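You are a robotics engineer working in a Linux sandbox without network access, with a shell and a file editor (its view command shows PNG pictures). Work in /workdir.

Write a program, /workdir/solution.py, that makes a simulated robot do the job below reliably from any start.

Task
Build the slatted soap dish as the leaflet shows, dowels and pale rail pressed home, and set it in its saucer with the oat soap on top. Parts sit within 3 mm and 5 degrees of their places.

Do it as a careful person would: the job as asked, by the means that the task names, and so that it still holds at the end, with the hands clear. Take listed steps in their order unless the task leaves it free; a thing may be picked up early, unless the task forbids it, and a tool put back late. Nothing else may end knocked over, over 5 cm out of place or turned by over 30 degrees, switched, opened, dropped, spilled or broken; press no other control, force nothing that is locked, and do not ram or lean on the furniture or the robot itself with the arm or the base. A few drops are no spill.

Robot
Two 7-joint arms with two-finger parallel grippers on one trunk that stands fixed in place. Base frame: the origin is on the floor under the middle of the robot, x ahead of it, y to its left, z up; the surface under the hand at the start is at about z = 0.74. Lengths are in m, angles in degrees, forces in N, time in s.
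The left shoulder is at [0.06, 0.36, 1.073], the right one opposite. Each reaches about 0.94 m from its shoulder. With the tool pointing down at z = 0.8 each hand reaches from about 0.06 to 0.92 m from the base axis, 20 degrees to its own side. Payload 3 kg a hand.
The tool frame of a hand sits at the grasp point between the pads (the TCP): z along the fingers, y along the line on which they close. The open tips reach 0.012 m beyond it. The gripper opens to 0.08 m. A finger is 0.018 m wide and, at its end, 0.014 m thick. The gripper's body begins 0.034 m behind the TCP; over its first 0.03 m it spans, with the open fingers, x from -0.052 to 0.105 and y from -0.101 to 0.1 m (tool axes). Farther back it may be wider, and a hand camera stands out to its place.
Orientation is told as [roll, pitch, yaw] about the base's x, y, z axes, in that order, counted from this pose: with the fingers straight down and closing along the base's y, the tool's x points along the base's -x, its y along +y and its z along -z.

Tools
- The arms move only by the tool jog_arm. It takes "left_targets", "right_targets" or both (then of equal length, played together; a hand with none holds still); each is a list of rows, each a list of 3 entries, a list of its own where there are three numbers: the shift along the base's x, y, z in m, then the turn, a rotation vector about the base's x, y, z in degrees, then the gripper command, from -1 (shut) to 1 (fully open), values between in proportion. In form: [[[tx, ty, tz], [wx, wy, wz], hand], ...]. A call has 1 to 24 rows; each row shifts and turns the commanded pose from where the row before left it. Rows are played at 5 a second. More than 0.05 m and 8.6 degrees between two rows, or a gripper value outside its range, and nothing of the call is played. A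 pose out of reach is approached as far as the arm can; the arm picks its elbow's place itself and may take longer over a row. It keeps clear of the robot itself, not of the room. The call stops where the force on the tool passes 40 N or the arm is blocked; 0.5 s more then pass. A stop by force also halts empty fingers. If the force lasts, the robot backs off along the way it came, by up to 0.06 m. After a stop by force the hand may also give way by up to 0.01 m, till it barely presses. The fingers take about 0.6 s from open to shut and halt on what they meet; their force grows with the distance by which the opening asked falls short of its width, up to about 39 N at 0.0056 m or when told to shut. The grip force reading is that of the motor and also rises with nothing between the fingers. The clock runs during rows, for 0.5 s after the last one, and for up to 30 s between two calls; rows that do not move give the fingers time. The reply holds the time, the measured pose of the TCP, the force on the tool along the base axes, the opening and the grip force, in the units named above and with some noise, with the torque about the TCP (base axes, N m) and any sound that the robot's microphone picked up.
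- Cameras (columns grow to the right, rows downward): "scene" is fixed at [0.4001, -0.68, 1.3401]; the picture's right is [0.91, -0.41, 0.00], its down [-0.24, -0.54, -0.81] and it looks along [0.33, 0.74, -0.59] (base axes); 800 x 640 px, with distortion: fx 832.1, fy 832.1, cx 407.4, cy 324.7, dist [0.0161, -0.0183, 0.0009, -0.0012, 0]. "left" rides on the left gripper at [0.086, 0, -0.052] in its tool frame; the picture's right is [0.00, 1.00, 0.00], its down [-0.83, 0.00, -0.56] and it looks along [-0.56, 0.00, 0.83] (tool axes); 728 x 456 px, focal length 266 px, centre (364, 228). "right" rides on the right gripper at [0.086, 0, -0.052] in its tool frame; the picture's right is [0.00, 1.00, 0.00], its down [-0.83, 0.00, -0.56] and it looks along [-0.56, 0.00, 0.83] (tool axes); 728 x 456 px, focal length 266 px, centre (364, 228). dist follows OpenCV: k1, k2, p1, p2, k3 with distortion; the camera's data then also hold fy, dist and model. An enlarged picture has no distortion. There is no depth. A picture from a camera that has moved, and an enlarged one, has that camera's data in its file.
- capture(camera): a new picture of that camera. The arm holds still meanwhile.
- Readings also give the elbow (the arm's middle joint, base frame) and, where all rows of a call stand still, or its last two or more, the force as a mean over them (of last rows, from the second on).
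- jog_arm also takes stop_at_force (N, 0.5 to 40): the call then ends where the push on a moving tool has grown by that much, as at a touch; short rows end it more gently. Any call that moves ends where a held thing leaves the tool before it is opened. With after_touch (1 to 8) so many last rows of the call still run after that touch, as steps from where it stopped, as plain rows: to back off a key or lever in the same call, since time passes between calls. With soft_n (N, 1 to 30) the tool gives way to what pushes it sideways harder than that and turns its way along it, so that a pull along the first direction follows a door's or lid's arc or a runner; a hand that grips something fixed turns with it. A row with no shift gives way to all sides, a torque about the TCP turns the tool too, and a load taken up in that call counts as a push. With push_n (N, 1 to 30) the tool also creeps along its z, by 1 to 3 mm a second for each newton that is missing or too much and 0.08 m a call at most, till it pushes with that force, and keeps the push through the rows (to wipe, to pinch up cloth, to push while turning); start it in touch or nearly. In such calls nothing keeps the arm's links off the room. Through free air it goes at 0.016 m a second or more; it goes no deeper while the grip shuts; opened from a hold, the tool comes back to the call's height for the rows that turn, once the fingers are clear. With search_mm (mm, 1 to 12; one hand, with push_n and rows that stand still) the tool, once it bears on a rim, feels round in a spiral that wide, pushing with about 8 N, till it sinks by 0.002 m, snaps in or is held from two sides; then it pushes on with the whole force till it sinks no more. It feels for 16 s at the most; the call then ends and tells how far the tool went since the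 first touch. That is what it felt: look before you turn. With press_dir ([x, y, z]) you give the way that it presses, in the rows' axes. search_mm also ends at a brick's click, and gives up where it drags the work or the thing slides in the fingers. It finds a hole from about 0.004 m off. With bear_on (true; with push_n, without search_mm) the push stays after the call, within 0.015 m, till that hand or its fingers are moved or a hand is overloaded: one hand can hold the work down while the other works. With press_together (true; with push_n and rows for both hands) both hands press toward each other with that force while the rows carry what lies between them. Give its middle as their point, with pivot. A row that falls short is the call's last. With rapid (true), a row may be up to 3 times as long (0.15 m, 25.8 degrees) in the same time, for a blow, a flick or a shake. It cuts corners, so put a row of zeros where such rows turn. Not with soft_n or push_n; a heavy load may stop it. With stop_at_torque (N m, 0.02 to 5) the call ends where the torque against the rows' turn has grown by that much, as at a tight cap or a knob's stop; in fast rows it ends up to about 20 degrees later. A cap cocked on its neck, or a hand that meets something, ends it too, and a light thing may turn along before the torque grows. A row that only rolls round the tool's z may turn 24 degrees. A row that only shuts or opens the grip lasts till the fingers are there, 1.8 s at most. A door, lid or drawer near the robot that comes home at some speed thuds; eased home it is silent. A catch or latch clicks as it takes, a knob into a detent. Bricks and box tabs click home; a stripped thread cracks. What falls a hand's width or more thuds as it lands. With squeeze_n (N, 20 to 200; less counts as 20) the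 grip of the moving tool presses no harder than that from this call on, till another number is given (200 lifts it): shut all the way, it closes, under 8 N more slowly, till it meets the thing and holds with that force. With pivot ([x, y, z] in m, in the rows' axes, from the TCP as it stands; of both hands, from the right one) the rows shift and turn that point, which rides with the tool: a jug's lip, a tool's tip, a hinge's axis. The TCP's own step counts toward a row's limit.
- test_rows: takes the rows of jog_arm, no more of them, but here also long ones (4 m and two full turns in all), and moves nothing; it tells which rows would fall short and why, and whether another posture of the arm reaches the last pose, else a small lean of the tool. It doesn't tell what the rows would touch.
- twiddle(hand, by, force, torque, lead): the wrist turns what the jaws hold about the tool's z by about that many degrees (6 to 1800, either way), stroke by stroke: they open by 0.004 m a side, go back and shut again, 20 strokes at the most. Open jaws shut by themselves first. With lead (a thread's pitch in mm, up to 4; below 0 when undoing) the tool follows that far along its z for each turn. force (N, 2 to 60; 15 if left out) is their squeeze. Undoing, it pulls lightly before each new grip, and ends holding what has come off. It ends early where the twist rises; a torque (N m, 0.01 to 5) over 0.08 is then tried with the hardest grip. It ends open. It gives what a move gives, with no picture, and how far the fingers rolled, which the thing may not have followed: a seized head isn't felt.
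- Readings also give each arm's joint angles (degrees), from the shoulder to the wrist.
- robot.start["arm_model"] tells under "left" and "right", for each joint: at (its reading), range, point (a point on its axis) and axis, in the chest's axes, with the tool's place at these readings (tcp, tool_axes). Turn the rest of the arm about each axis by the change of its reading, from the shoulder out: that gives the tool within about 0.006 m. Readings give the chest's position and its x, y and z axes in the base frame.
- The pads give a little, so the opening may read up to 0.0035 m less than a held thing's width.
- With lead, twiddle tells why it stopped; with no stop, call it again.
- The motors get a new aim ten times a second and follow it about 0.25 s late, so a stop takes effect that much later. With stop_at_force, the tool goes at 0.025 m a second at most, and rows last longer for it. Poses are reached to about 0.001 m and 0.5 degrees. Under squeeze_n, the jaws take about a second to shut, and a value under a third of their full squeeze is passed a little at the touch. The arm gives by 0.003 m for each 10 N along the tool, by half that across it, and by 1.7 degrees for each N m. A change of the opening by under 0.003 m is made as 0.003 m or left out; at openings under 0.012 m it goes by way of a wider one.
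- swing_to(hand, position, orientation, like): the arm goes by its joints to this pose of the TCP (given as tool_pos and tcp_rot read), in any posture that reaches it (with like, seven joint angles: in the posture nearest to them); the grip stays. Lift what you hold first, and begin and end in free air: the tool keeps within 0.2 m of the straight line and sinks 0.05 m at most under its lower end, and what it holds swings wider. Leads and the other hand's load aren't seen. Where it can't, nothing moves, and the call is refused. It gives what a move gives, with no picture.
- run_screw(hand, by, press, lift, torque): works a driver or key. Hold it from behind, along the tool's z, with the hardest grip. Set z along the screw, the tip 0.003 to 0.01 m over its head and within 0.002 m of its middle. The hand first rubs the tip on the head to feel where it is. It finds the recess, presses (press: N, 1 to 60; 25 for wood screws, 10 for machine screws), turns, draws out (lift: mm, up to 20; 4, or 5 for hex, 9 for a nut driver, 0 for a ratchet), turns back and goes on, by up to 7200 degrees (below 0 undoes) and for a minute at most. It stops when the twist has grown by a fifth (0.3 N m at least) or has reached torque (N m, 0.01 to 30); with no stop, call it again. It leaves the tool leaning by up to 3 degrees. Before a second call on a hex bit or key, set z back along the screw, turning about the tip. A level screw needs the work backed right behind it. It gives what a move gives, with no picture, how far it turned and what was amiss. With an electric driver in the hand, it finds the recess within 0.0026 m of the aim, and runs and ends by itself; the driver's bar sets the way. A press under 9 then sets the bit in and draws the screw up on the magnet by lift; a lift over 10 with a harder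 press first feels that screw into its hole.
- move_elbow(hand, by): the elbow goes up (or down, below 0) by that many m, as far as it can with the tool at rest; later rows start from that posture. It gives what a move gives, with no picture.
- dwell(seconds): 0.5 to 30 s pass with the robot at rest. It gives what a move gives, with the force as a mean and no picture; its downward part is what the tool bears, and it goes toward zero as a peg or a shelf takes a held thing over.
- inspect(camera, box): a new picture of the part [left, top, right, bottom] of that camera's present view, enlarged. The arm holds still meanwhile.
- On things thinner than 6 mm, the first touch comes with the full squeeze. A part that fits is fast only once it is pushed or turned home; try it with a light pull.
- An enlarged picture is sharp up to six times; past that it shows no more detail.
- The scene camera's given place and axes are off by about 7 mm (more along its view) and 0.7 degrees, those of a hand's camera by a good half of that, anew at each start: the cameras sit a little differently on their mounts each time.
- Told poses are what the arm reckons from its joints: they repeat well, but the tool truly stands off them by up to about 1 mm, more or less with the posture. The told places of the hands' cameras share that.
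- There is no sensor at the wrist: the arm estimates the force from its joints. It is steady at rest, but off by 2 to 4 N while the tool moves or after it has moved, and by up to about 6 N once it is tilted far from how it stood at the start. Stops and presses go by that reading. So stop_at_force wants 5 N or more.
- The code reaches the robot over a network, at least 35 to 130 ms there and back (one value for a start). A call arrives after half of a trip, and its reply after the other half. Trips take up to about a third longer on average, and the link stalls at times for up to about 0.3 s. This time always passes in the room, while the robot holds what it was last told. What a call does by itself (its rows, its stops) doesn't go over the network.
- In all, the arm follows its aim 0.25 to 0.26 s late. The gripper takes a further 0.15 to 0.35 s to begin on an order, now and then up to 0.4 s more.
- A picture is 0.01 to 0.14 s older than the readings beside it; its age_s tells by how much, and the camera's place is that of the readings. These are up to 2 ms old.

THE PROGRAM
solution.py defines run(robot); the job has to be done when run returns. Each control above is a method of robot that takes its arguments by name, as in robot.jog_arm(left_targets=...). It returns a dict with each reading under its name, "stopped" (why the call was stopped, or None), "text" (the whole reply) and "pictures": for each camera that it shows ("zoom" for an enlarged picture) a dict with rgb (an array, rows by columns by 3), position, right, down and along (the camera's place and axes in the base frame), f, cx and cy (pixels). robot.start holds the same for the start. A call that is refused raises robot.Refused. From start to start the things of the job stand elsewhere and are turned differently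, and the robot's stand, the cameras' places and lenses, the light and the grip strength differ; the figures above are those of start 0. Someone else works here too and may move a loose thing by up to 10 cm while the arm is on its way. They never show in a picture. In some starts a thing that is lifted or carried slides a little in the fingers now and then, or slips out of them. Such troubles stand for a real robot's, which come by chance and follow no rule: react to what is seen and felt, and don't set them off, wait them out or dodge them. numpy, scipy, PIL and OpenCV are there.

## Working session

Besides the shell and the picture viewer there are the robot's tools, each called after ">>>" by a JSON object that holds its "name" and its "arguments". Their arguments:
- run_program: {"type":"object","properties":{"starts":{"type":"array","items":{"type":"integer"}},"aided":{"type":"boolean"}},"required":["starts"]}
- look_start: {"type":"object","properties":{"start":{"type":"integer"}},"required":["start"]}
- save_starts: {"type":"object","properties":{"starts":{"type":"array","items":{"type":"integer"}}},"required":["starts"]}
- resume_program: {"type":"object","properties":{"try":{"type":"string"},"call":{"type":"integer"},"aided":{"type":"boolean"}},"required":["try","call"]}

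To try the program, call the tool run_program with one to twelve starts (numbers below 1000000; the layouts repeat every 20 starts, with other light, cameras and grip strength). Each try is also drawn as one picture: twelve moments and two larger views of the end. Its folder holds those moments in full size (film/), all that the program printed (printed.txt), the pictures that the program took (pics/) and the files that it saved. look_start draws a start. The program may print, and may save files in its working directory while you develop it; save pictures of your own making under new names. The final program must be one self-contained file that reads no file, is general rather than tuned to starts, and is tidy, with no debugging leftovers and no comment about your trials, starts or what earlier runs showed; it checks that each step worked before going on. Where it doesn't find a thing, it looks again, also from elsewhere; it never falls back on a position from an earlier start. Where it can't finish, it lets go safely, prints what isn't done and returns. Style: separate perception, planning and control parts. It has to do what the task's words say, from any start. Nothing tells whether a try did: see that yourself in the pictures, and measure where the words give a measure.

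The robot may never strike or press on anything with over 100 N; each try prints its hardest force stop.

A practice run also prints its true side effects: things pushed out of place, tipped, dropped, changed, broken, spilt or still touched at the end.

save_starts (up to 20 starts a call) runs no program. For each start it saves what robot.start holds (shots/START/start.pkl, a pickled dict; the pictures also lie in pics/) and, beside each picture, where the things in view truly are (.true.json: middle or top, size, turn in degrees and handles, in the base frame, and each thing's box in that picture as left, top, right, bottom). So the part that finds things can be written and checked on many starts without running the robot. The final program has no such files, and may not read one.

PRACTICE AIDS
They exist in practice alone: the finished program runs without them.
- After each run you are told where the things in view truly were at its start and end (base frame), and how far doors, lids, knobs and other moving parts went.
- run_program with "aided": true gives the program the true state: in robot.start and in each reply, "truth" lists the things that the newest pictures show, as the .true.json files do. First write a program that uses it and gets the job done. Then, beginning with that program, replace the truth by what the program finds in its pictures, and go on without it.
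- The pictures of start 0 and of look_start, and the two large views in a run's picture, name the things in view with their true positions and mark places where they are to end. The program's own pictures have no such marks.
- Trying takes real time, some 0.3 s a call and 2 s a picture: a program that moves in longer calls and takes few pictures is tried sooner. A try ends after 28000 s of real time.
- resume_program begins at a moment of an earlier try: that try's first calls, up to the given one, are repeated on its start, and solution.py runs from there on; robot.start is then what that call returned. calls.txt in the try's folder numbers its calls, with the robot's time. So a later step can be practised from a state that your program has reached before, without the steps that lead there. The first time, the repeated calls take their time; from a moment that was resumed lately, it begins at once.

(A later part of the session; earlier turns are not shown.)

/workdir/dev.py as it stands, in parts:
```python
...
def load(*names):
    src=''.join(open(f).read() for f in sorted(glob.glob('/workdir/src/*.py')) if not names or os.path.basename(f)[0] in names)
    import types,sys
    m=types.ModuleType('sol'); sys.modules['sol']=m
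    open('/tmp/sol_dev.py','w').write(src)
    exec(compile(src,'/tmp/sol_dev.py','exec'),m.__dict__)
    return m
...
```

View /workdir/v/a.png

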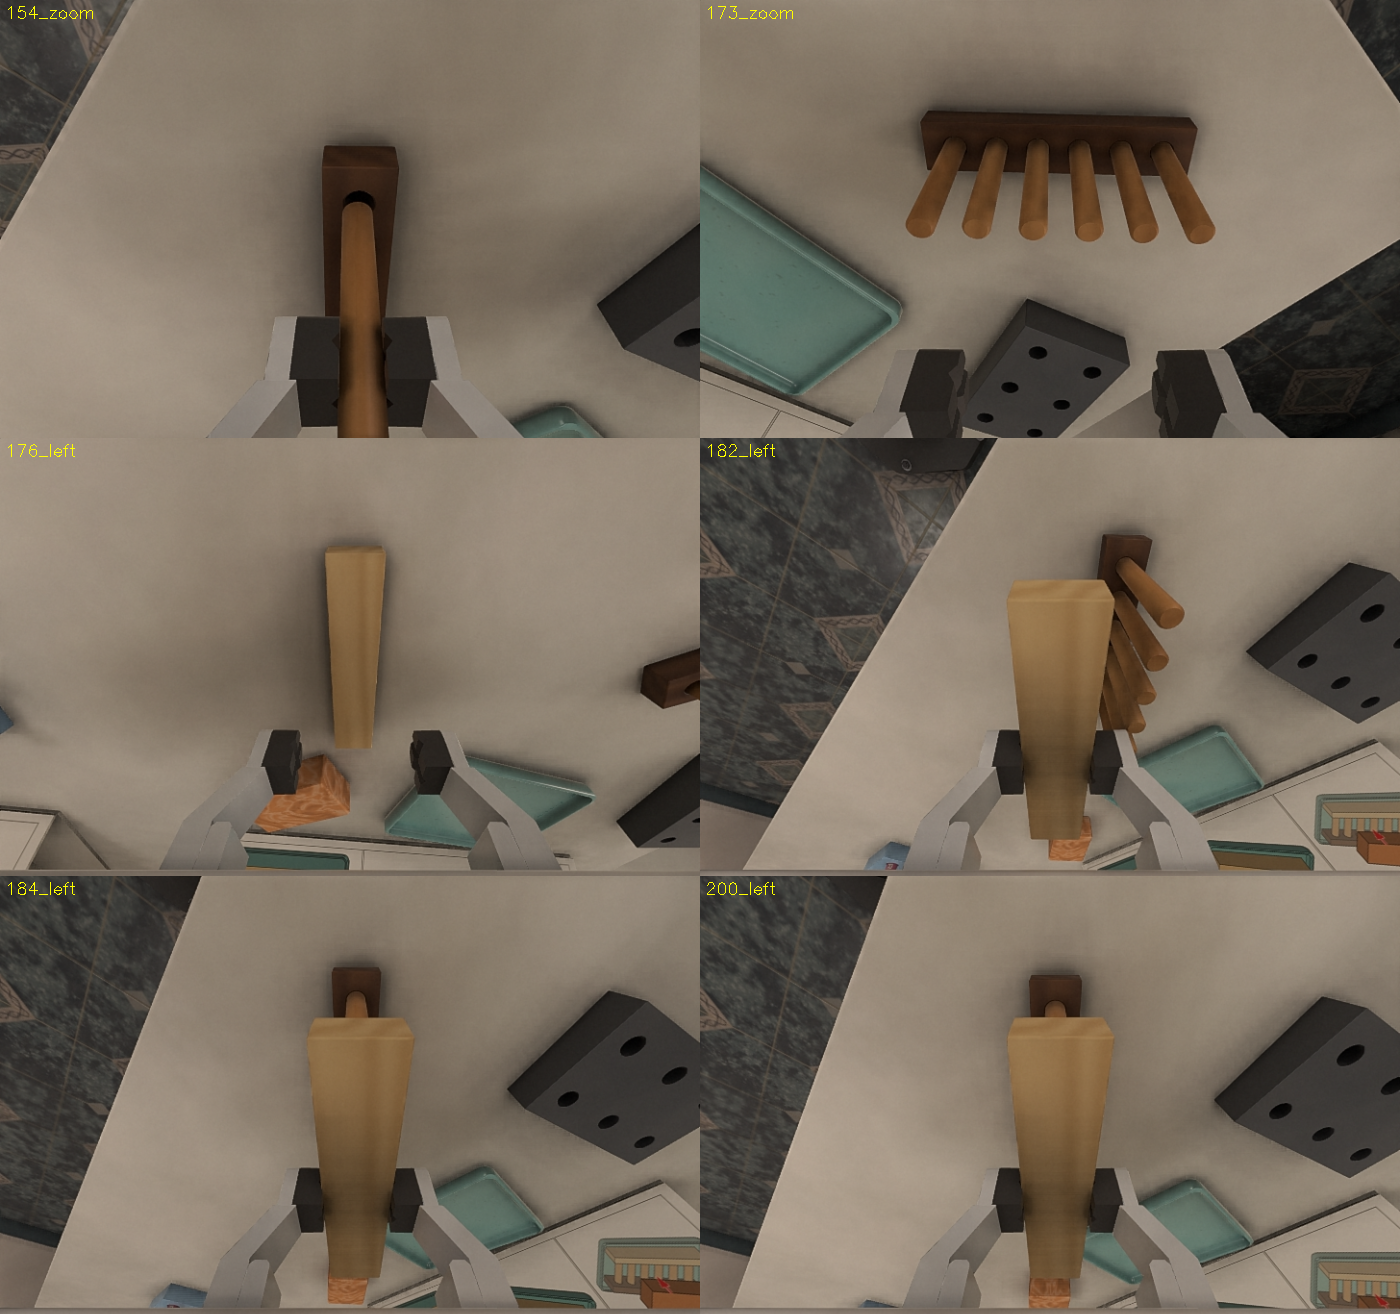

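```bash
cd /workdir; ls; wc -l src/*.py exp/*.py; cat src/a_geometry.py
```

```text
col.py
dev.py
exp
lay.py
mont.py
pics
runs
shots
solution.py
src
start0
t1.py
t2.py
v
  146 src/a_geometry.py
  224 src/b_view.py
   82 src/e_control.py
   44 exp/base.py
   10 exp/dbg.py
   20 exp/e1.py
   48 exp/e2.py
   34 exp/e3.py
   75 exp/e4.py
  683 total
"""Build the slatted soap dish, set it in its saucer and lay the soap on top.

The dish is built upright on the table: six dowels go into the dark rail and the pale rail is
pressed on. One hand lifts it, the other takes it over, lays it flat in the saucer, and the soap
follows. The file has five parts: geometry, perception, planning, control and the job itself.
Lengths are in metres, angles in degrees, forces in newtons; a pose is a 4 x 4 matrix.
"""
import itertools
import re
from dataclasses import dataclass, field

import cv2
import numpy as np
from scipy import ndimage
from scipy.optimize import least_squares
from scipy.spatial import ConvexHull, cKDTree
from scipy.spatial.transform import Rotation

# ======================================================================================
# Geometry: poses, the kit and the hand
# ======================================================================================

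TABLE = 0.74
RAIL = np.array([0.127, 0.025, 0.015])      # x along the row of holes, z along the holes
SOAP = np.array([0.080, 0.050, 0.026])
SAUCER = np.array([0.148, 0.126, 0.013])
BLOCK = np.array([0.116, 0.076, 0.024])
DOWEL_RADIUS, DOWEL_LENGTH = 0.005, 0.076
HOLES = (np.arange(6) - 2.5) * 0.0195       # along a rail, from its middle
HOLE_DEPTH = 0.009
RAIL_SPACING = DOWEL_LENGTH - 2 * HOLE_DEPTH + RAIL[2]    # middle to middle, pressed home
BLOCK_SLOTS = [(x, y) for x in (-0.04, 0.0, 0.04) for y in (-0.02, 0.02)]
SLOT_FLOOR = 0.005
SAUCER_FLOOR = 0.004
FINGERTIP = 0.012                           # how far the tips reach beyond the TCP
FINGERS_DOWN = np.diag([-1.0, 1.0, -1.0, 1.0])


def shift(x=0.0, y=0.0, z=0.0):
    pose = np.eye(4)
    pose[:3, 3] = x, y, z
    return pose


def turn(x=0.0, y=0.0, z=0.0):
    """The pose turned by this rotation vector."""
    pose = np.eye(4)
    pose[:3, :3] = Rotation.from_rotvec([x, y, z], degrees=True).as_matrix()
    return pose


def inverse(pose):
    result = np.eye(4)
    result[:3, :3] = pose[:3, :3].T
    result[:3, 3] = -pose[:3, :3].T @ pose[:3, 3]
    return result


def apply(pose, points):
    return np.asarray(points) @ pose[:3, :3].T + pose[:3, 3]


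def place(pose):
    return pose[:3, 3].copy()


def heading(vector):
    return np.degrees(np.arctan2(vector[1], vector[0]))


def wrap(angle, period=360.0):
    return (angle + period / 2) % period - period / 2


def rotation_between(first, second):
    """Rotation vector, in base axes, that takes the first pose's axes to the second's."""
    return Rotation.from_matrix(second[:3, :3] @ first[:3, :3].T).as_rotvec(degrees=True)


def distance(first, second):
    return float(np.linalg.norm(place(first) - place(second)))


def nudged(pose, step):
    """The pose shifted by step[:3] and turned about its origin by step[3:], in base axes."""
    return shift(*(place(pose) + step[:3])) @ turn(*step[3:]) @ shift(*-place(pose)) @ pose


class Solid:
    """A convex piece of a thing, with the name of its colour."""

    def __init__(self, corners, colour=None):
        self.corners = np.asarray(corners, float)
        self.colour = colour
        self.planes = np.unique(ConvexHull(self.corners).equations.round(7), axis=0)

    def gap(self, points):
        """Roughly how far each point, given in the solid's frame, lies outside it."""
        return (points @ self.planes[:, :3].T + self.planes[:, 3]).max(axis=1)

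    def hides(self, eye, points, margin=0.0):
        """Which of the points the solid, grown by the margin, hides from the eye."""
        start = self.planes[:, :3] @ eye + self.planes[:, 3] - margin
        slope = (points - eye) @ self.planes[:, :3].T
        slope[np.abs(slope) < 1e-12] = 1e-12
        crossing = -start / slope
        enter = np.where(slope < 0, crossing, 0.0).max(axis=1)
        leave = np.where(slope > 0, crossing, 1.0).min(axis=1)
        return np.maximum(enter, 0.0) < np.minimum(leave, 1.0)


def box_corners(xs, ys, zs):
    return np.array(list(itertools.product(xs, ys, zs)), float)


def bevelled_box(size, bevel, colour):
    signs = box_corners((-1, 1), (-1, 1), (-1, 1))
    return Solid(np.vstack([signs * (size / 2 - bevel * (1 - axis)) for axis in np.eye(3)]), colour)


def rounded_prism(half_x, half_y, profile, colour, steps=7):
    """Rings of (corner radius, height) about the corners of a rectangle."""
    corners = []
    for quarter, (sx, sy) in enumerate(((1, 1), (-1, 1), (-1, -1), (1, -1))):
        for angle in np.radians(90 * quarter + np.linspace(0, 90, steps)):
            corners += [(sx * half_x + r * np.cos(angle), sy * half_y + r * np.sin(angle), z)
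                        for r, z in profile]
    return Solid(np.unique(np.round(corners, 7), axis=0), colour)


SOLIDS = {
    "dark rail": bevelled_box(RAIL, 0.0004, "dark"),
    "pale rail": bevelled_box(RAIL, 0.0004, "pale"),
    "soap": bevelled_box(SOAP, 0.001, "soap"),
    "block": bevelled_box(BLOCK, 0.0004, "grey"),
    "dowel": rounded_prism(0, 0, [(0.004, -0.038), (0.005, -0.037), (0.005, 0.037), (0.004, 0.038)],
                           "dowel"),
    "saucer": rounded_prism(0.065, 0.054, [(0.008, -0.0055), (0.009, -0.004), (0.009, 0.0045),
                                           (0.0075, 0.0065)], "teal"),
}

FINGER = [
    Solid(box_corners((-0.009, 0.009), (0.0, 0.014), (-0.008, FINGERTIP))),
    Solid(np.vstack([box_corners((-0.010, 0.010), (0.007, 0.016), (-0.006,)),
                     box_corners((-0.011, 0.011), (0.013, 0.028), (-0.036,))])),
]
```

```bash
cd /workdir; cat src/b_view.py; cat src/e_control.py
```

```text
# ======================================================================================
# Perception: pictures, outline fits and the calibration of the hand cameras
# ======================================================================================

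# Colour as log ratios to the table's colour: red/green, blue/green and brightness; then spreads.
COLOURS = {
    "dark": ((0.30, -0.21, -1.15), (0.11, 0.11, 0.45)),
    "pale": ((0.14, -0.31, -0.20), (0.05, 0.09, 0.35)),
    "soap": ((0.32, -0.35, -0.25), (0.09, 0.11, 0.30)),
    "dowel": ((0.30, -0.47, -0.65), (0.08, 0.13, 0.40)),
    "teal": ((-0.31, 0.02, -0.20), (0.12, 0.07, 0.35)),
    "grey": ((-0.02, 0.04, -1.15), (0.07, 0.08, 0.30)),
    "table": ((0.00, 0.00, -0.05), (0.05, 0.06, 0.25)),
}


def finger_pieces(tool, opening):
    """Both fingers as (solid, pose) pairs."""
    return [(solid, tool @ turn(z=side) @ shift(y=opening / 2)) for side in (0, 180) for solid in FINGER]


class View:
    """A picture, the pose of its camera and the fingers that stand in front of it."""

    def __init__(self, picture, tool, opening, mount, white=None):
        axes = np.column_stack([picture[key] for key in ("right", "down", "along")])
        self.told = shift(*picture["position"])
        self.told[:3, :3] = Rotation.from_matrix(axes).as_matrix()
        self.focal = float(picture["f"])
        self.centre = np.array([picture["cx"], picture["cy"]]) - 0.5
        self.rgb = cv2.GaussianBlur(np.asarray(picture["rgb"], np.float32), (0, 0), 0.7) + 2.0
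        self.tool, self.opening, self.mount = tool, opening, mount
        self.fingers = finger_pieces(tool, opening)
        self.white = self._table_colour(white)
        self._likeness = {}

    def camera(self, mount=None):
        mount = self.mount if mount is None else mount
        return self.told @ shift(*mount[:3]) @ turn(*mount[3:])

    def project(self, points, mount=None):
        local = apply(inverse(self.camera(mount)), points)
        return local[..., :2] / np.maximum(local[..., 2:], 1e-3) * self.focal + self.centre

    def rays(self, pixels):
        flat = (np.asarray(pixels, float) - self.centre) / self.focal
        rays = np.column_stack([flat, np.ones(len(flat))]) @ self.camera()[:3, :3].T
        return rays / np.linalg.norm(rays, axis=1, keepdims=True)

    def inside(self, pixels, border=1.0):
        """Which pixels lie in the picture and above the gripper's body at its lower edge."""
        rows, columns = self.rgb.shape[:2]
        lowest = min(rows - 1, self.centre[1] + 0.77 * self.focal)
        u, v = pixels[..., 0], pixels[..., 1]
        return (u >= border) & (u <= columns - 1 - border) & (v >= border) & (v <= lowest - border)

    def silhouette(self, pieces):
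        mask = np.zeros(self.rgb.shape[:2], np.uint8)
        for solid, pose in pieces:
            corners = apply(pose, solid.corners)
            if apply(inverse(self.camera()), corners)[:, 2].min() > 0.005:
                hull = cv2.convexHull(np.clip(self.project(corners), -2e4, 2e4).astype(np.float32))
                cv2.fillConvexPoly(mask, np.round(hull).astype(np.int32), 1)
        return mask

    def _table_colour(self, known):
        """The colour of the bare table, taken from the bright and nearly grey pixels."""
        pixels = self.rgb[::4, ::4][self.silhouette(self.fingers)[::4, ::4] == 0]
        tint = np.log(pixels[:, [0, 2]] / pixels[:, [1]])
        middle, reach = (np.array([0.03, -0.07]), 0.2) if known is None else (
            np.log(known[[0, 2]] / known[1]), 0.08)
        plain = (np.linalg.norm(tint - middle, axis=1) < reach) & (
            pixels[:, 1] > 0.55 * np.percentile(pixels[:, 1], 95))
        if plain.mean() < 0.1 and known is not None:
            return known
        return np.median(pixels[plain] if plain.any() else pixels, axis=0)

    def tones(self, rgb):
        logs = np.log(rgb / self.white)
        return np.stack([logs[..., 0] - logs[..., 1], logs[..., 2] - logs[..., 1], logs[..., 1]], axis=-1)

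    def likeness(self, colour):
        """For each pixel, from 0 to 1, how well it matches that colour."""
        if colour not in self._likeness:
            mean, spread = COLOURS[colour]
            misfit = (((self.tones(self.rgb) - mean) / spread) ** 2).sum(axis=-1)
            self._likeness[colour] = np.clip((14.0 - misfit) / 8.0, 0, 1).astype(np.float32)
        return self._likeness[colour]


def sample(image, pixels):
    """The image's values at a two-dimensional array of (column, row) places."""
    pixels = np.clip(pixels, -10, 1e4).astype(np.float32)
    return cv2.remap(image, pixels[..., 0], pixels[..., 1], cv2.INTER_LINEAR, borderMode=cv2.BORDER_REPLICATE)


def outline(view, solid, pose, count=140):
    """Points on a solid's outline as seen in the view (own frame), with their outward normals."""
    corners = apply(pose, solid.corners)
    if apply(inverse(view.camera()), corners)[:, 2].min() < 0.01:
        return np.zeros((0, 3)), np.zeros((0, 2))
    pixels = view.project(corners)
    ring = ConvexHull(pixels).vertices
    following = np.roll(ring, -1)
    sides = pixels[following] - pixels[ring]
    lengths = np.linalg.norm(sides, axis=1)
    shares = np.sqrt(lengths) * np.minimum(1.0, lengths / 2.0)
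    ends = np.cumsum(shares)
    marks = (np.arange(count) + 0.5) / count * ends[-1]
    side = np.searchsorted(ends, marks)
    along = (0.1 + 0.8 * (1 - (ends[side] - marks) / shares[side]))[:, None]
    points = solid.corners[ring[side]] * (1 - along) + solid.corners[following[side]] * along
    return points, np.column_stack([sides[side, 1], -sides[side, 0]]) / lengths[side, None]


def in_sight(view, points, colour, others):
    """Which outline points are neither hidden nor seen against something of the same colour."""
    eye = place(view.camera())
    free = view.inside(view.project(points), 3.0)
    for solid, pose in view.fingers + others:
        back = inverse(pose)
        own_eye, own_points = apply(back, eye), apply(back, points)
        if solid.colour == colour:
            own_points = own_eye + 3 * (own_points - own_eye)
        if solid.colour is None or solid.colour == colour:
            free &= ~solid.hides(own_eye, own_points, 0.0012)
        else:
            free &= ~solid.hides(own_eye, own_points + 0.03 * (own_eye - own_points), 0.0006)
    return free


def find_edges(view, pixels, normals, reach, colour):
    """Offsets along the normals at which the colour ends, and which of them are clear edges."""
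    steps = np.arange(-np.ceil(reach) - 4, np.ceil(reach) + 4.1, 0.5)
    grid = pixels[:, None] + steps[None, :, None] * normals[:, None]
    tangents = np.column_stack([-normals[:, 1], normals[:, 0]])[:, None]
    profile = np.mean([sample(view.rgb, grid + k * tangents) for k in (-1.2, 0.0, 1.2)], axis=0)
    mean, spread = COLOURS[colour]
    misfit = np.linalg.norm((view.tones(profile) - mean) / spread, axis=-1)
    within, beyond = np.roll(misfit, 5, axis=1), np.roll(misfit, -5, axis=1)
    ending = np.clip((5.0 - within) / 2.5, 0, 1) * np.clip((beyond - within) / 2.5, 0, 1)
    change = np.linalg.norm(ndimage.gaussian_filter1d(profile, 1.0, axis=1, order=1), axis=-1)
    change /= profile.mean(axis=(1, 2))[:, None]
    peak = (change >= np.roll(change, 1, axis=1)) & (change >= np.roll(change, -1, axis=1))
    score = ending * np.sqrt(change) * peak * (np.abs(steps) <= reach)
    best = (score * (1 - 0.4 * np.abs(steps) / reach)).argmax(axis=1).clip(1, len(steps) - 2)
    rows = np.arange(len(pixels))
    before, at, after = (change[rows, best + k] for k in (-1, 0, 1))
    offsets = steps[best] + 0.25 * (before - after) / np.minimum(before - 2 * at + after, -1e-9)
    clear = (score[rows, best] > 0) & (ending[rows, best] > 0.2) & (at > 0.008)
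    return offsets, clear & view.inside(pixels + offsets[:, None] * normals, 2.0)


@dataclass
class Fit:
    """Fitted values, their spreads, and for each piece the share of its outline that was confirmed."""
    values: np.ndarray
    spreads: np.ndarray
    support: np.ndarray
    seen: np.ndarray

    @property
    def quality(self):
        return float((self.support * self.seen).sum() / max(self.seen.sum(), 1e-9))


def fit_outlines(views, model, prior, reaches, others=lambda view: [], mount=lambda values: None):
    """Find the values for which model(values, view), a list of (solid, pose), matches the views.

    The values start at zero and are held there by the prior, a spread for each. Edges are sought
    within each of the reaches in turn. With mount, the camera's seat is taken from the values too.
    """
    prior = np.asarray(prior, float)
    values, spreads = np.zeros(len(prior)), prior

    def gather(reach):
        terms = []
        for view in views:
            if mount(values) is not None:
                view.mount = mount(values)
            pieces, around = model(values, view), others(view)
            for index, (solid, pose) in enumerate(pieces):
                points, normals = outline(view, solid, pose)
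                if len(points):
                    rest = pieces[:index] + pieces[index + 1:] + around
                    free = in_sight(view, apply(pose, points), solid.colour, rest)
                    points, normals = points[free], normals[free]
                if len(points):
                    world = apply(pose, points)
                    size = apply(inverse(view.camera()), world)[:, 2].mean() / view.focal
                    pixels = view.project(world)
                    offsets, clear = find_edges(view, pixels, normals, max(reach / size, 2.0), solid.colour)
                    targets = pixels + offsets[:, None] * normals
                    noise = np.hypot(0.25, 0.00008 / size)
                    terms.append((view, index, points[clear], normals[clear], targets[clear], noise, len(points)))
        return terms

    def misses(guess, terms):
        poses = {id(view): model(guess, view) for view in views}
        return [((view.project(apply(poses[id(view)][index][1], points), mount(guess)) - targets)
                 * normals).sum(axis=1) / noise for view, index, points, normals, targets, noise, _ in terms]

    terms = []
    for reach in reaches:
        terms = gather(reach)
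        if not terms:
            break
        width = max(1.5, reach / 0.0006)

        def residuals(scaled):
            errors = np.concatenate(misses(scaled * prior, terms))
            robust = np.sign(errors) * width * np.sqrt(np.log1p((errors / width) ** 2))
            return np.concatenate([robust / 3.0, scaled])

        solution = least_squares(residuals, values / prior, x_scale="jac", max_nfev=12)
        values = solution.x * prior
        spreads = np.sqrt(np.diag(np.linalg.inv(solution.jac.T @ solution.jac))) * prior
    good, seen = np.zeros((2, len(model(values, views[0]))))
    for term, errors in zip(terms, misses(values, terms)):
        good[term[1]] += np.count_nonzero(np.abs(errors) < 3.0)
        seen[term[1]] += term[6]
    return Fit(values, spreads, good / np.maximum(seen, 1), seen / 140)


# ======================================================================================
# Control: the two hands
# ======================================================================================

class Trouble(Exception):
    """A step did not work out; the job looks again and decides how to go on."""


class Hand:
    """One arm with its gripper and camera. It keeps track of the pose last commanded."""

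    def __init__(self, robot, side):
        self.robot, self.side = robot, side
        self.sign = 1 if side == "left" else -1
        self.reading = robot.start
        self.aim = self.pose
        self.grip = 2 * self.opening / 0.08 - 1
        self.mount = np.zeros(6)
        self.white = None

    @property
    def pose(self):
        pose = shift(*self.reading[self.side + "_tool_pos"])
        pose[:3, :3] = Rotation.from_euler("xyz", self.reading[self.side + "_tcp_rot"], degrees=True).as_matrix()
        return pose @ FINGERS_DOWN

    @property
    def opening(self):
        return min(0.08, float(self.reading[self.side + "_opening"]))

    @property
    def force(self):
        return np.array(self.reading[self.side + "_ft_force"], float)

    def play(self, rows, **options):
        self.reading = self.robot.jog_arm(**{self.side + "_targets": rows}, **options)
        return self.reading

    def still(self, count):
        return [[[0.0, 0.0, 0.0], [0.0, 0.0, 0.0], self.grip]] * count

    def rows(self, waypoints, speed):
        """Rows from the commanded pose through the waypoints, easing in and out."""
        legs = [(place(b) - place(a), rotation_between(a, b)) for a, b in zip([self.aim] + waypoints, waypoints)]
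        rows = []
        for index, (step, swing) in enumerate(legs):
            need = max(np.linalg.norm(step) / (speed / 5), np.linalg.norm(swing) / min(8.0, 60 * speed))
            shares = [0.5] * (index == 0) + [0.5] * (index == len(legs) - 1)
            shares[index == 0:index == 0] = [1.0] * max(1 - len(shares), int(np.ceil(need - sum(shares))))
            rows += [[(step * s / sum(shares)).tolist(), (swing * s / sum(shares)).tolist(), self.grip]
                     for s in shares]
        return rows

    def move(self, *waypoints, speed=0.2, settle=1, loaded=False, **options):
        rows = self.rows(list(waypoints), speed) + self.still(settle)
        for first in range(0, len(rows), 24):
            reply = self.play(rows[first:first + 24], **options)
            if reply["stopped"] or "out of reach" in reply["text"]:
                self.rest()
                return False
        self.aim = waypoints[-1] if loaded or not settle else self.pose
        return True

    def rest(self):
        self.play(self.still(2))
        self.aim = self.pose

    def set_opening(self, opening, **options):
        self.grip = float(np.clip(2 * opening / 0.08 - 1, -1, 1))
        self.play(self.still(1), **options)

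    def look(self, box=None):
        if box is None:
            picture = self.robot.capture(camera=self.side)["pictures"][self.side]
        else:
            picture = self.robot.inspect(camera=self.side, box=box)["pictures"]["zoom"]
        view = View(picture, self.pose, self.opening, self.mount, self.white)
        if self.white is None:
            self.white = view.white
        return view
```

```bash
cd /workdir; cat exp/dbg.py exp/e4.py dev.py lay.py mont.py
```

```text
import pickle
np.set_printoptions(precision=4,suppress=True,linewidth=160)
LOG=[]
def down(x,y,z,yaw,tilt=0,roll=0): return shift(x,y,z)@turn(z=yaw)@turn(y=tilt)@turn(x=roll)@FINGERS_DOWN
def show(h,tag=''):
    L=h.reading; s=h.side
    extra=[l for l in L['text'].split('\n') if not l.startswith(('left_','right_','chest','time',"left joints","right joints"))]
    print(tag,'t',L['time'],s[0],L[s+'_tool_pos'],L[s+'_tcp_rot'],'F',L[s+'_ft_force'],'op',L[s+'_opening'],L[s+'_grip_force'],L['stopped'] or '',extra or '')
def tr(h,name): return [(t['centre'],t['yaw'],t['tilt']) for t in h.robot.dwell(seconds=0.5).get('truth',[]) if t['name']==name]
def press(h,limit=36,depth=0.014):
    line=h.pose; h.aim=line; f0=h.force[2]; out=[]
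    radial=place(line)-[0.06,0.36*h.sign,0]; radial[2]=0; radial/=np.linalg.norm(radial)
    snap=False
    for i in range(40):
        e=place(line)-place(h.pose); F=h.force[2]-f0
        step=min(0.002,max(0.0005,(limit-F)*0.0004))
        d=np.r_[0.8*e[:2],-step]-radial*0.1*step*(F>2)
        h.move(nudged(h.aim,np.r_[d,0.7*rotation_between(h.pose,line)]),speed=0.02,settle=0,loaded=True)
        e=(place(h.pose)-place(line))*1000; F=h.force[2]-f0
        s='snap' in h.reading['text']; out.append(f"{e[2]:.1f}:{F:.0f}({e[0]:.1f},{e[1]:.1f}){'S'*s}")
        if snap and F>sf+4 or F>limit-1 or -e[2]>depth*1000: break
        if s and not snap: snap=True; sf=F
    print(' '.join(out)); return line
def unload(h,line):
    p=h.pose; sunk=place(h.aim)[2]-place(p)[2]
    h.move(shift(z=place(p)[2]-place(line)[2]-0.001)@line,speed=0.04,loaded=True); show(h,'unloaded')
def dowels(L,rail,v):
    base=[rail@shift(h,0,0.0075-0.009) for h in HOLES]
    model=lambda p,view:[(SOLIDS['dowel'],b@turn(p[3*i],p[3*i+1],0)@shift(z=0.038+p[3*i+2])) for i,b in enumerate(base)]
    f=fit_outlines(v,model,[2,2,.003]*6,(.004,.002,.001,.0007),others=lambda view:[(SOLIDS['dark rail'],rail)])
    print('dowels',(f.values.reshape(6,3)*[1,1,1000]).round(1).tolist(),f.support.round(2))
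def flat(v,name,P,others=[]):
    f=fit_outlines(v,lambda p,view:[(SOLIDS[name],nudged(P,[p[0],p[1],0,0,0,p[2]]))],[.003,.003,2],(.005,.002,.001),others=lambda view:others)
    print(name,f.values*[1000,1000,1],f.quality); return nudged(P,[*f.values[:2],0,0,0,f.values[2]])
def run(robot):
    L,R=Hand(robot,'left'),Hand(robot,'right')
    L.mount=np.array([-0.0028,0.0022,-0.0022,0.1817,0.0599,-0.0114])
    R.move(down(0.38,-0.5,1.08,0)); L.set_opening(0.026)
    yaw=-48.6
    D=[(0.613,0.073),(0.605,0.112),(0.652,0.082),(0.644,0.121),(0.692,0.091),(0.683,0.13)]
    dow=[(SOLIDS['dowel'],shift(x,y,0.783)) for x,y in D]
    placed=[]; rail=shift(0.507,-0.0066,0.7475)@turn(z=131.4)
    for k in range(6):
        x,y=D[k]
        L.move(down(x,y,0.90,yaw),down(x,y,0.85,yaw),settle=2)
        v=L.look()
        f=fit_outlines([v],lambda p,view:[(SOLIDS['dowel'],nudged(dow[k][1],[p[0],p[1],0,p[2],p[3],0]))],[.003,.003,.3,.3],(.004,.002,.001),others=lambda view:dow[k+1:]+[(SOLIDS['block'],shift(.648,.102,.752)@turn(z=13))])
        x+=f.values[0];y+=f.values[1]
        L.move(down(x,y,0.84,yaw),down(x,y,0.807,yaw),speed=0.08)
        L.set_opening(0)
        held=inverse(L.pose)@shift(x,y,0.783)
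        L.move(down(x,y,0.85,yaw),speed=0.06,settle=0)
        h=apply(rail,[HOLES[k],0.02,0.0075])
        L.move(down(x,y,0.90,yaw),down(h[0],h[1],0.90,yaw),down(h[0],h[1],0.755+0.062+0.01,yaw),settle=2)
        for it in range(2):
            v=L.look([150,110,578,378]); T=L.pose
            model=lambda p,view:[(SOLIDS['dowel'],T@nudged(held,[p[0],p[1],p[2],p[3],p[4],0])),(SOLIDS['dark rail'],nudged(rail,[p[5],p[6],0,0,0,p[7]]))]
            f=fit_outlines([v],model,([.002,.0005,.002,.3,1] if it==0 else [.0003,.0003,.0003,.2,.2])+[.003,.003,2],(.003,.0015,.0007),others=lambda view:placed)
            print('held',f.values*[1e3,1e3,1e3,1,1,1e3,1e3,1],f.support)
            (_,dw),(_,rail)=model(f.values,v); held=inverse(T)@dw
            goal=rail@shift(HOLES[k],0,0.0075+0.038+(0.004 if it==0 else 0.001)); goal[:3,:3]=down(0,0,0,yaw)[:3,:3]@held[:3,:3]
            L.move(goal@inverse(held),speed=0.03,settle=2)
        line=press(L); unload(L,line)
        L.set_opening(0.026)
        L.move(shift(z=0.05)@L.aim,speed=0.08)
        placed.append((SOLIDS['dowel'],rail@shift(HOLES[k],0,0.0365)))
    c=place(rail); L.set_opening(0.045)
    L.move(down(c[0],c[1],0.89,yaw+90),settle=2); v=L.look([150,90,578,358])
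    rail=flat([v],'dark rail',rail,placed); dowels(L,rail,[v]); print([t[2] for t in sorted(tr(L,'slat dowel'),reverse=True)]); print(rail[:3].tolist())
    pale=shift(0.571,-0.234,0.7475)@turn(z=12)
    L.move(down(0.571,-0.234,0.89,12),down(0.571,-0.234,0.81,12),settle=2); pale=flat([L.look()],'pale rail',pale)
    c=place(pale); L.move(down(c[0],c[1],0.79,heading(pale[:3,0])),down(c[0],c[1],0.755,heading(pale[:3,0])),speed=.08); L.set_opening(0); show(L,'grip')
    held=inverse(L.pose)@pale
    L.move(shift(z=.14)@L.aim); c=apply(rail,[0,0.04,0]); L.move(down(c[0],c[1],0.895,yaw),down(c[0],c[1],0.85,yaw),settle=2)
    for it in range(2):
        v=L.look(); T=L.pose
        model=lambda p,view:[(SOLIDS['pale rail'],T@nudged(held,p[:6])),(SOLIDS['dark rail'],nudged(rail,[p[6],p[7],0,0,0,p[8]]))]+[(SOLIDS['dowel'],nudged(rail,[p[6],p[7],0,0,0,p[8]])@shift(h,0,.0365)) for h in HOLES]
        f=fit_outlines([v],model,[.002,.0005,.002,.3,1,.3]+([.003,.003,2] if it==0 else [.001,.001,.2]),(.003,.0015,.0007))
        print('held',f.values*[1e3,1e3,1e3,1,1,1,1e3,1e3,1],f.support.round(2),f.seen.round(2))
        m=model(f.values,v); rail=m[1][1]; held=inverse(T)@m[0][1]
        goal=rail@shift(z=RAIL_SPACING+HOLE_DEPTH+(0.004 if it==0 else 0.001))@turn(z=180)
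        L.move(goal@inverse(held),speed=0.03,settle=2)
    line=press(L); unload(L,line); print(held[:3].tolist(),rail[:3].tolist())
    L.look(); print(tr(L,'pale rail'),tr(L,'dark rail'))
import glob,pickle,numpy as np,cv2,os
_ns={}
def load(*names):
    src=''.join(open(f).read() for f in sorted(glob.glob('/workdir/src/*.py')) if not names or os.path.basename(f)[0] in names)
    import types,sys
    m=types.ModuleType('sol'); sys.modules['sol']=m
    open('/tmp/sol_dev.py','w').write(src)
    exec(compile(src,'/tmp/sol_dev.py','exec'),m.__dict__)
    return m
def tool_of(S,st,h):
    T=S.shift(*st[h+'_tool_pos']); T[:3,:3]=S.Rotation.from_euler('xyz',st[h+'_tcp_rot'],degrees=True).as_matrix(); return T@S.FINGERS_DOWN
def draw(S,view,pieces,k=2,crop=True,others=[],reach=3):
    im=cv2.resize(np.clip(view.rgb*150/view.white,0,255).astype(np.uint8)[:,:,::-1],None,fx=k,fy=k,interpolation=cv2.INTER_CUBIC)
    allp=[]
    for i,(s,p) in enumerate(pieces):
        pts,n=S.outline(view,s,p)
        if not len(pts): continue
        W=S.apply(p,pts); px=view.project(W); allp.append(px)
        if s.colour is None:
            for q in px: cv2.circle(im,tuple(int(v) for v in (q+.5)*k),1,(255,0,255),-1)
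            continue
        free=S.in_sight(view,W,s.colour,pieces[:i]+pieces[i+1:]+others)
        off,clear=S.find_edges(view,px,n,reach,s.colour)
        for q,f,o,c,nn in zip(px,free,off,clear,n):
            if not f: continue
            cv2.circle(im,tuple(int(v) for v in (q+.5)*k),1,(0,255,0) if c else (0,0,255),-1)
            if c and abs(o)>0.8: cv2.circle(im,tuple(int(v) for v in (q+o*nn+.5)*k),1,(255,255,0),-1)
    if crop and allp:
        a=np.vstack(allp); l,t=np.maximum((a.min(0)-15)*k,0).astype(int); r,b=((a.max(0)+15)*k).astype(int); im=im[t:b,l:r]
    return im
np.set_printoptions(precision=4,suppress=True,linewidth=160)
import json,glob,pickle,cv2,numpy as np
def truth(i):
    T={}
    for f in glob.glob(f'shots/{i}/pics/*.true.json'):
        for t in json.load(open(f))['things']:
            T[(t['name'],tuple(t['centre']))]=t
    return list(T.values())
if __name__=='__main__':
  tiles=[]
  for i in range(20):
    im=np.full((330,440,3),255,np.uint8)
    P=lambda p:(int((0.45-p[1])*400),int((1.05-p[0])*400))
    for t in truth(i):
        a=np.radians(t['yaw']);u=np.array([np.cos(a),np.sin(a)]);v=np.array([-u[1],u[0]]);c=np.array(t['centre'][:2])
        pts=[P(c+u*s*t['size'][0]/2+v*r*t['size'][1]/2) for s,r in[(1,1),(1,-1),(-1,-1),(-1,1)]]
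        col={'drip saucer':(160,160,0),'dark rail':(20,40,90),'pale rail':(60,190,220),'oat soap':(0,110,255),'leaflet':(200,200,200),'slat dowel':(0,0,255),'dowel block':(0,0,0)}.get(t['name'],(255,0,255))
        cv2.polylines(im,[np.array(pts)],True,col,2)
    for x in (0.4,0.6,0.8): cv2.line(im,P((x,.45)),P((x,-.65)),(230,230,230),1)
    for y in (0.2,0,-0.2,-0.4): cv2.line(im,P((0.2,y)),P((1.05,y)),(230,230,230),1)
    cv2.putText(im,str(i),(5,20),0,0.7,(0,0,0),2); cv2.rectangle(im,(0,0),(439,329),(0,0,0))
    tiles.append(im)
  cv2.imwrite('v/a.png',np.vstack([np.hstack(tiles[k*4:k*4+4]) for k in range(5)]))
import sys,cv2,numpy as np
def mont(files,out,cols=2,w=800):
    ims=[]
    for f in files:
        im=cv2.imread(f) if isinstance(f,str) else f
        s=w/im.shape[1]; im=cv2.resize(im,None,fx=s,fy=s,interpolation=cv2.INTER_AREA if s<1 else cv2.INTER_CUBIC)
        if isinstance(f,str): cv2.putText(im,f.split('/')[-1][:-4],(5,18),0,0.55,(0,255,255),1)
        ims.append(im)
    h=max(i.shape[0] for i in ims)
    ims=[np.pad(i,((0,h-i.shape[0]),(0,w-i.shape[1]),(0,0))) for i in ims]
    while len(ims)%cols: ims.append(np.zeros_like(ims[0]))
    cv2.imwrite(out,np.vstack([np.hstack(ims[k:k+cols]) for k in range(0,len(ims),cols)]))
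if __name__=='__main__':
    mont(sys.argv[4:],sys.argv[1],int(sys.argv[2]),int(sys.argv[3]))
```

View /workdir/start0/pics/000_scene.png

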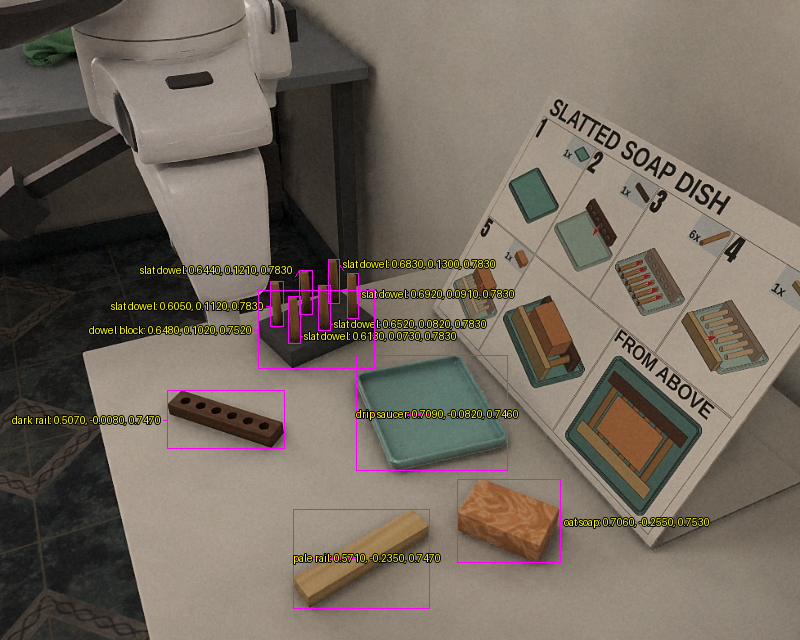

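```bash
cd /workdir; python3 lay.py; ls runs runs/008_start0 runs/008_start0/pics | head -80; python3 -c "
import pickle
s=pickle.load(open('shots/0/start.pkl','rb'))
print(s.keys()); print(s['arm_model'])"
```

```text
runs:
002_start1
003_start0
004_start0
005_start0
006_start0
007_start0
008_start0

runs/008_start0:
calls.txt
film
film.png
pics
printed.txt
solution.py

runs/008_start0/pics:
000_left.json
000_left.png
000_right.json
000_right.png
000_scene.json
000_scene.png
005_left.json
005_left.png
011_zoom.json
011_zoom.png
013_zoom.json
013_zoom.png
034_left.json
034_left.png
040_zoom.json
040_zoom.png
042_zoom.json
042_zoom.png
063_left.json
063_left.png
069_zoom.json
069_zoom.png
071_zoom.json
071_zoom.png
090_left.json
090_left.png
097_zoom.json
097_zoom.png
099_zoom.json
099_zoom.png
119_left.json
119_left.png
125_zoom.json
125_zoom.png
127_zoom.json
127_zoom.png
146_left.json
146_left.png
152_zoom.json
152_zoom.png
154_zoom.json
154_zoom.png
173_zoom.json
173_zoom.png
176_left.json
176_left.png
182_left.json
182_left.png
184_left.json
184_left.png
200_left.json
200_left.png
dict_keys(['stopped', 'text', 'time', 'left_tool_pos', 'left_tcp_rot', 'left_ft_force', 'left_torque', 'left_opening', 'left_grip_force', 'left_joint angles', 'left_elbow', 'right_tool_pos', 'right_tcp_rot', 'right_ft_force', 'right_torque', 'right_opening', 'right_grip_force', 'right_joint angles', 'right_elbow', 'chest position', 'chest axes', 'pictures', 'arm_model'])
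{'left': {'at': [5.59, 11.61, 3.94, 114.13, -0.98, 54.28, 10.06], 'range': [[-164.0, 164.0], [-99.0, 99.0], [-164.0, 164.0], [6.0, 174.0], [-164.0, 164.0], [-33.0, 179.0], [-209.0, 119.0]], 'point': [[0.06, 0.36, 0.0], [0.06, 0.36, 0.0], [0.1233, 0.3538, 0.3095], [0.203, 0.3403, 0.293], [0.5577, 0.2791, 0.1358], [0.5577, 0.2791, 0.1358], [0.6444, 0.2638, 0.0288]], 'axis': [[0.0, 0.0, -1.0], [0.0973, 0.9953, 0.0], [-0.2003, 0.0196, -0.9795], [0.1641, 0.9864, -0.0138], [-0.7996, 0.1412, 0.5837], [0.1739, 0.9848, 0.0], [-0.0001, 0.0, 1.0]], 'slides': [False, False, False, False, False, False, False], 'tcp': [0.6444, 0.2638, -0.0712], 'tool_axes': [[-1.0, -0.0008, -0.0001], [-0.0008, 1.0, 0.0], [0.0001, 0.0, -1.0]]}, 'right': {'at': [9.87, -19.15, 7.59, 140.0, 2.9, 59.05, 15.54], 'range': [[-164.0, 164.0], [-99.0, 99.0], [-164.0, 164.0], [6.0, 174.0], [-164.0, 164.0], [-33.0, 179.0], [-209.0, 119.0]], 'point': [[0.06, -0.36, 0.0], [0.06, -0.36, 0.0], [-0.0421, -0.3778, 0.2985], [0.0321, -0.3538, 0.3253], [0.389, -0.2501, 0.1984], [0.389, -0.2501, 0.1984], [0.4738, -0.2265, 0.0913]], 'axis': [[0.0, 0.0, 1.0], [-0.1715, 0.9852, 0.0], [-0.3232, -0.0562, 0.9447], [-0.2928, 0.9552, -0.0433], [0.826, 0.2299, -0.5146], [-0.2681, 0.9634, 0.0], [-0.0004, -0.0001, -1.0]], 'slides': [False, False, False, False, False, False, False], 'tcp': [0.4737, -0.2266, -0.0087], 'tool_axes': [[-1.0, -0.0002, 0.0004], [-0.0002, 1.0, -0.0001], [-0.0004, -0.0001, -1.0]]}}
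```

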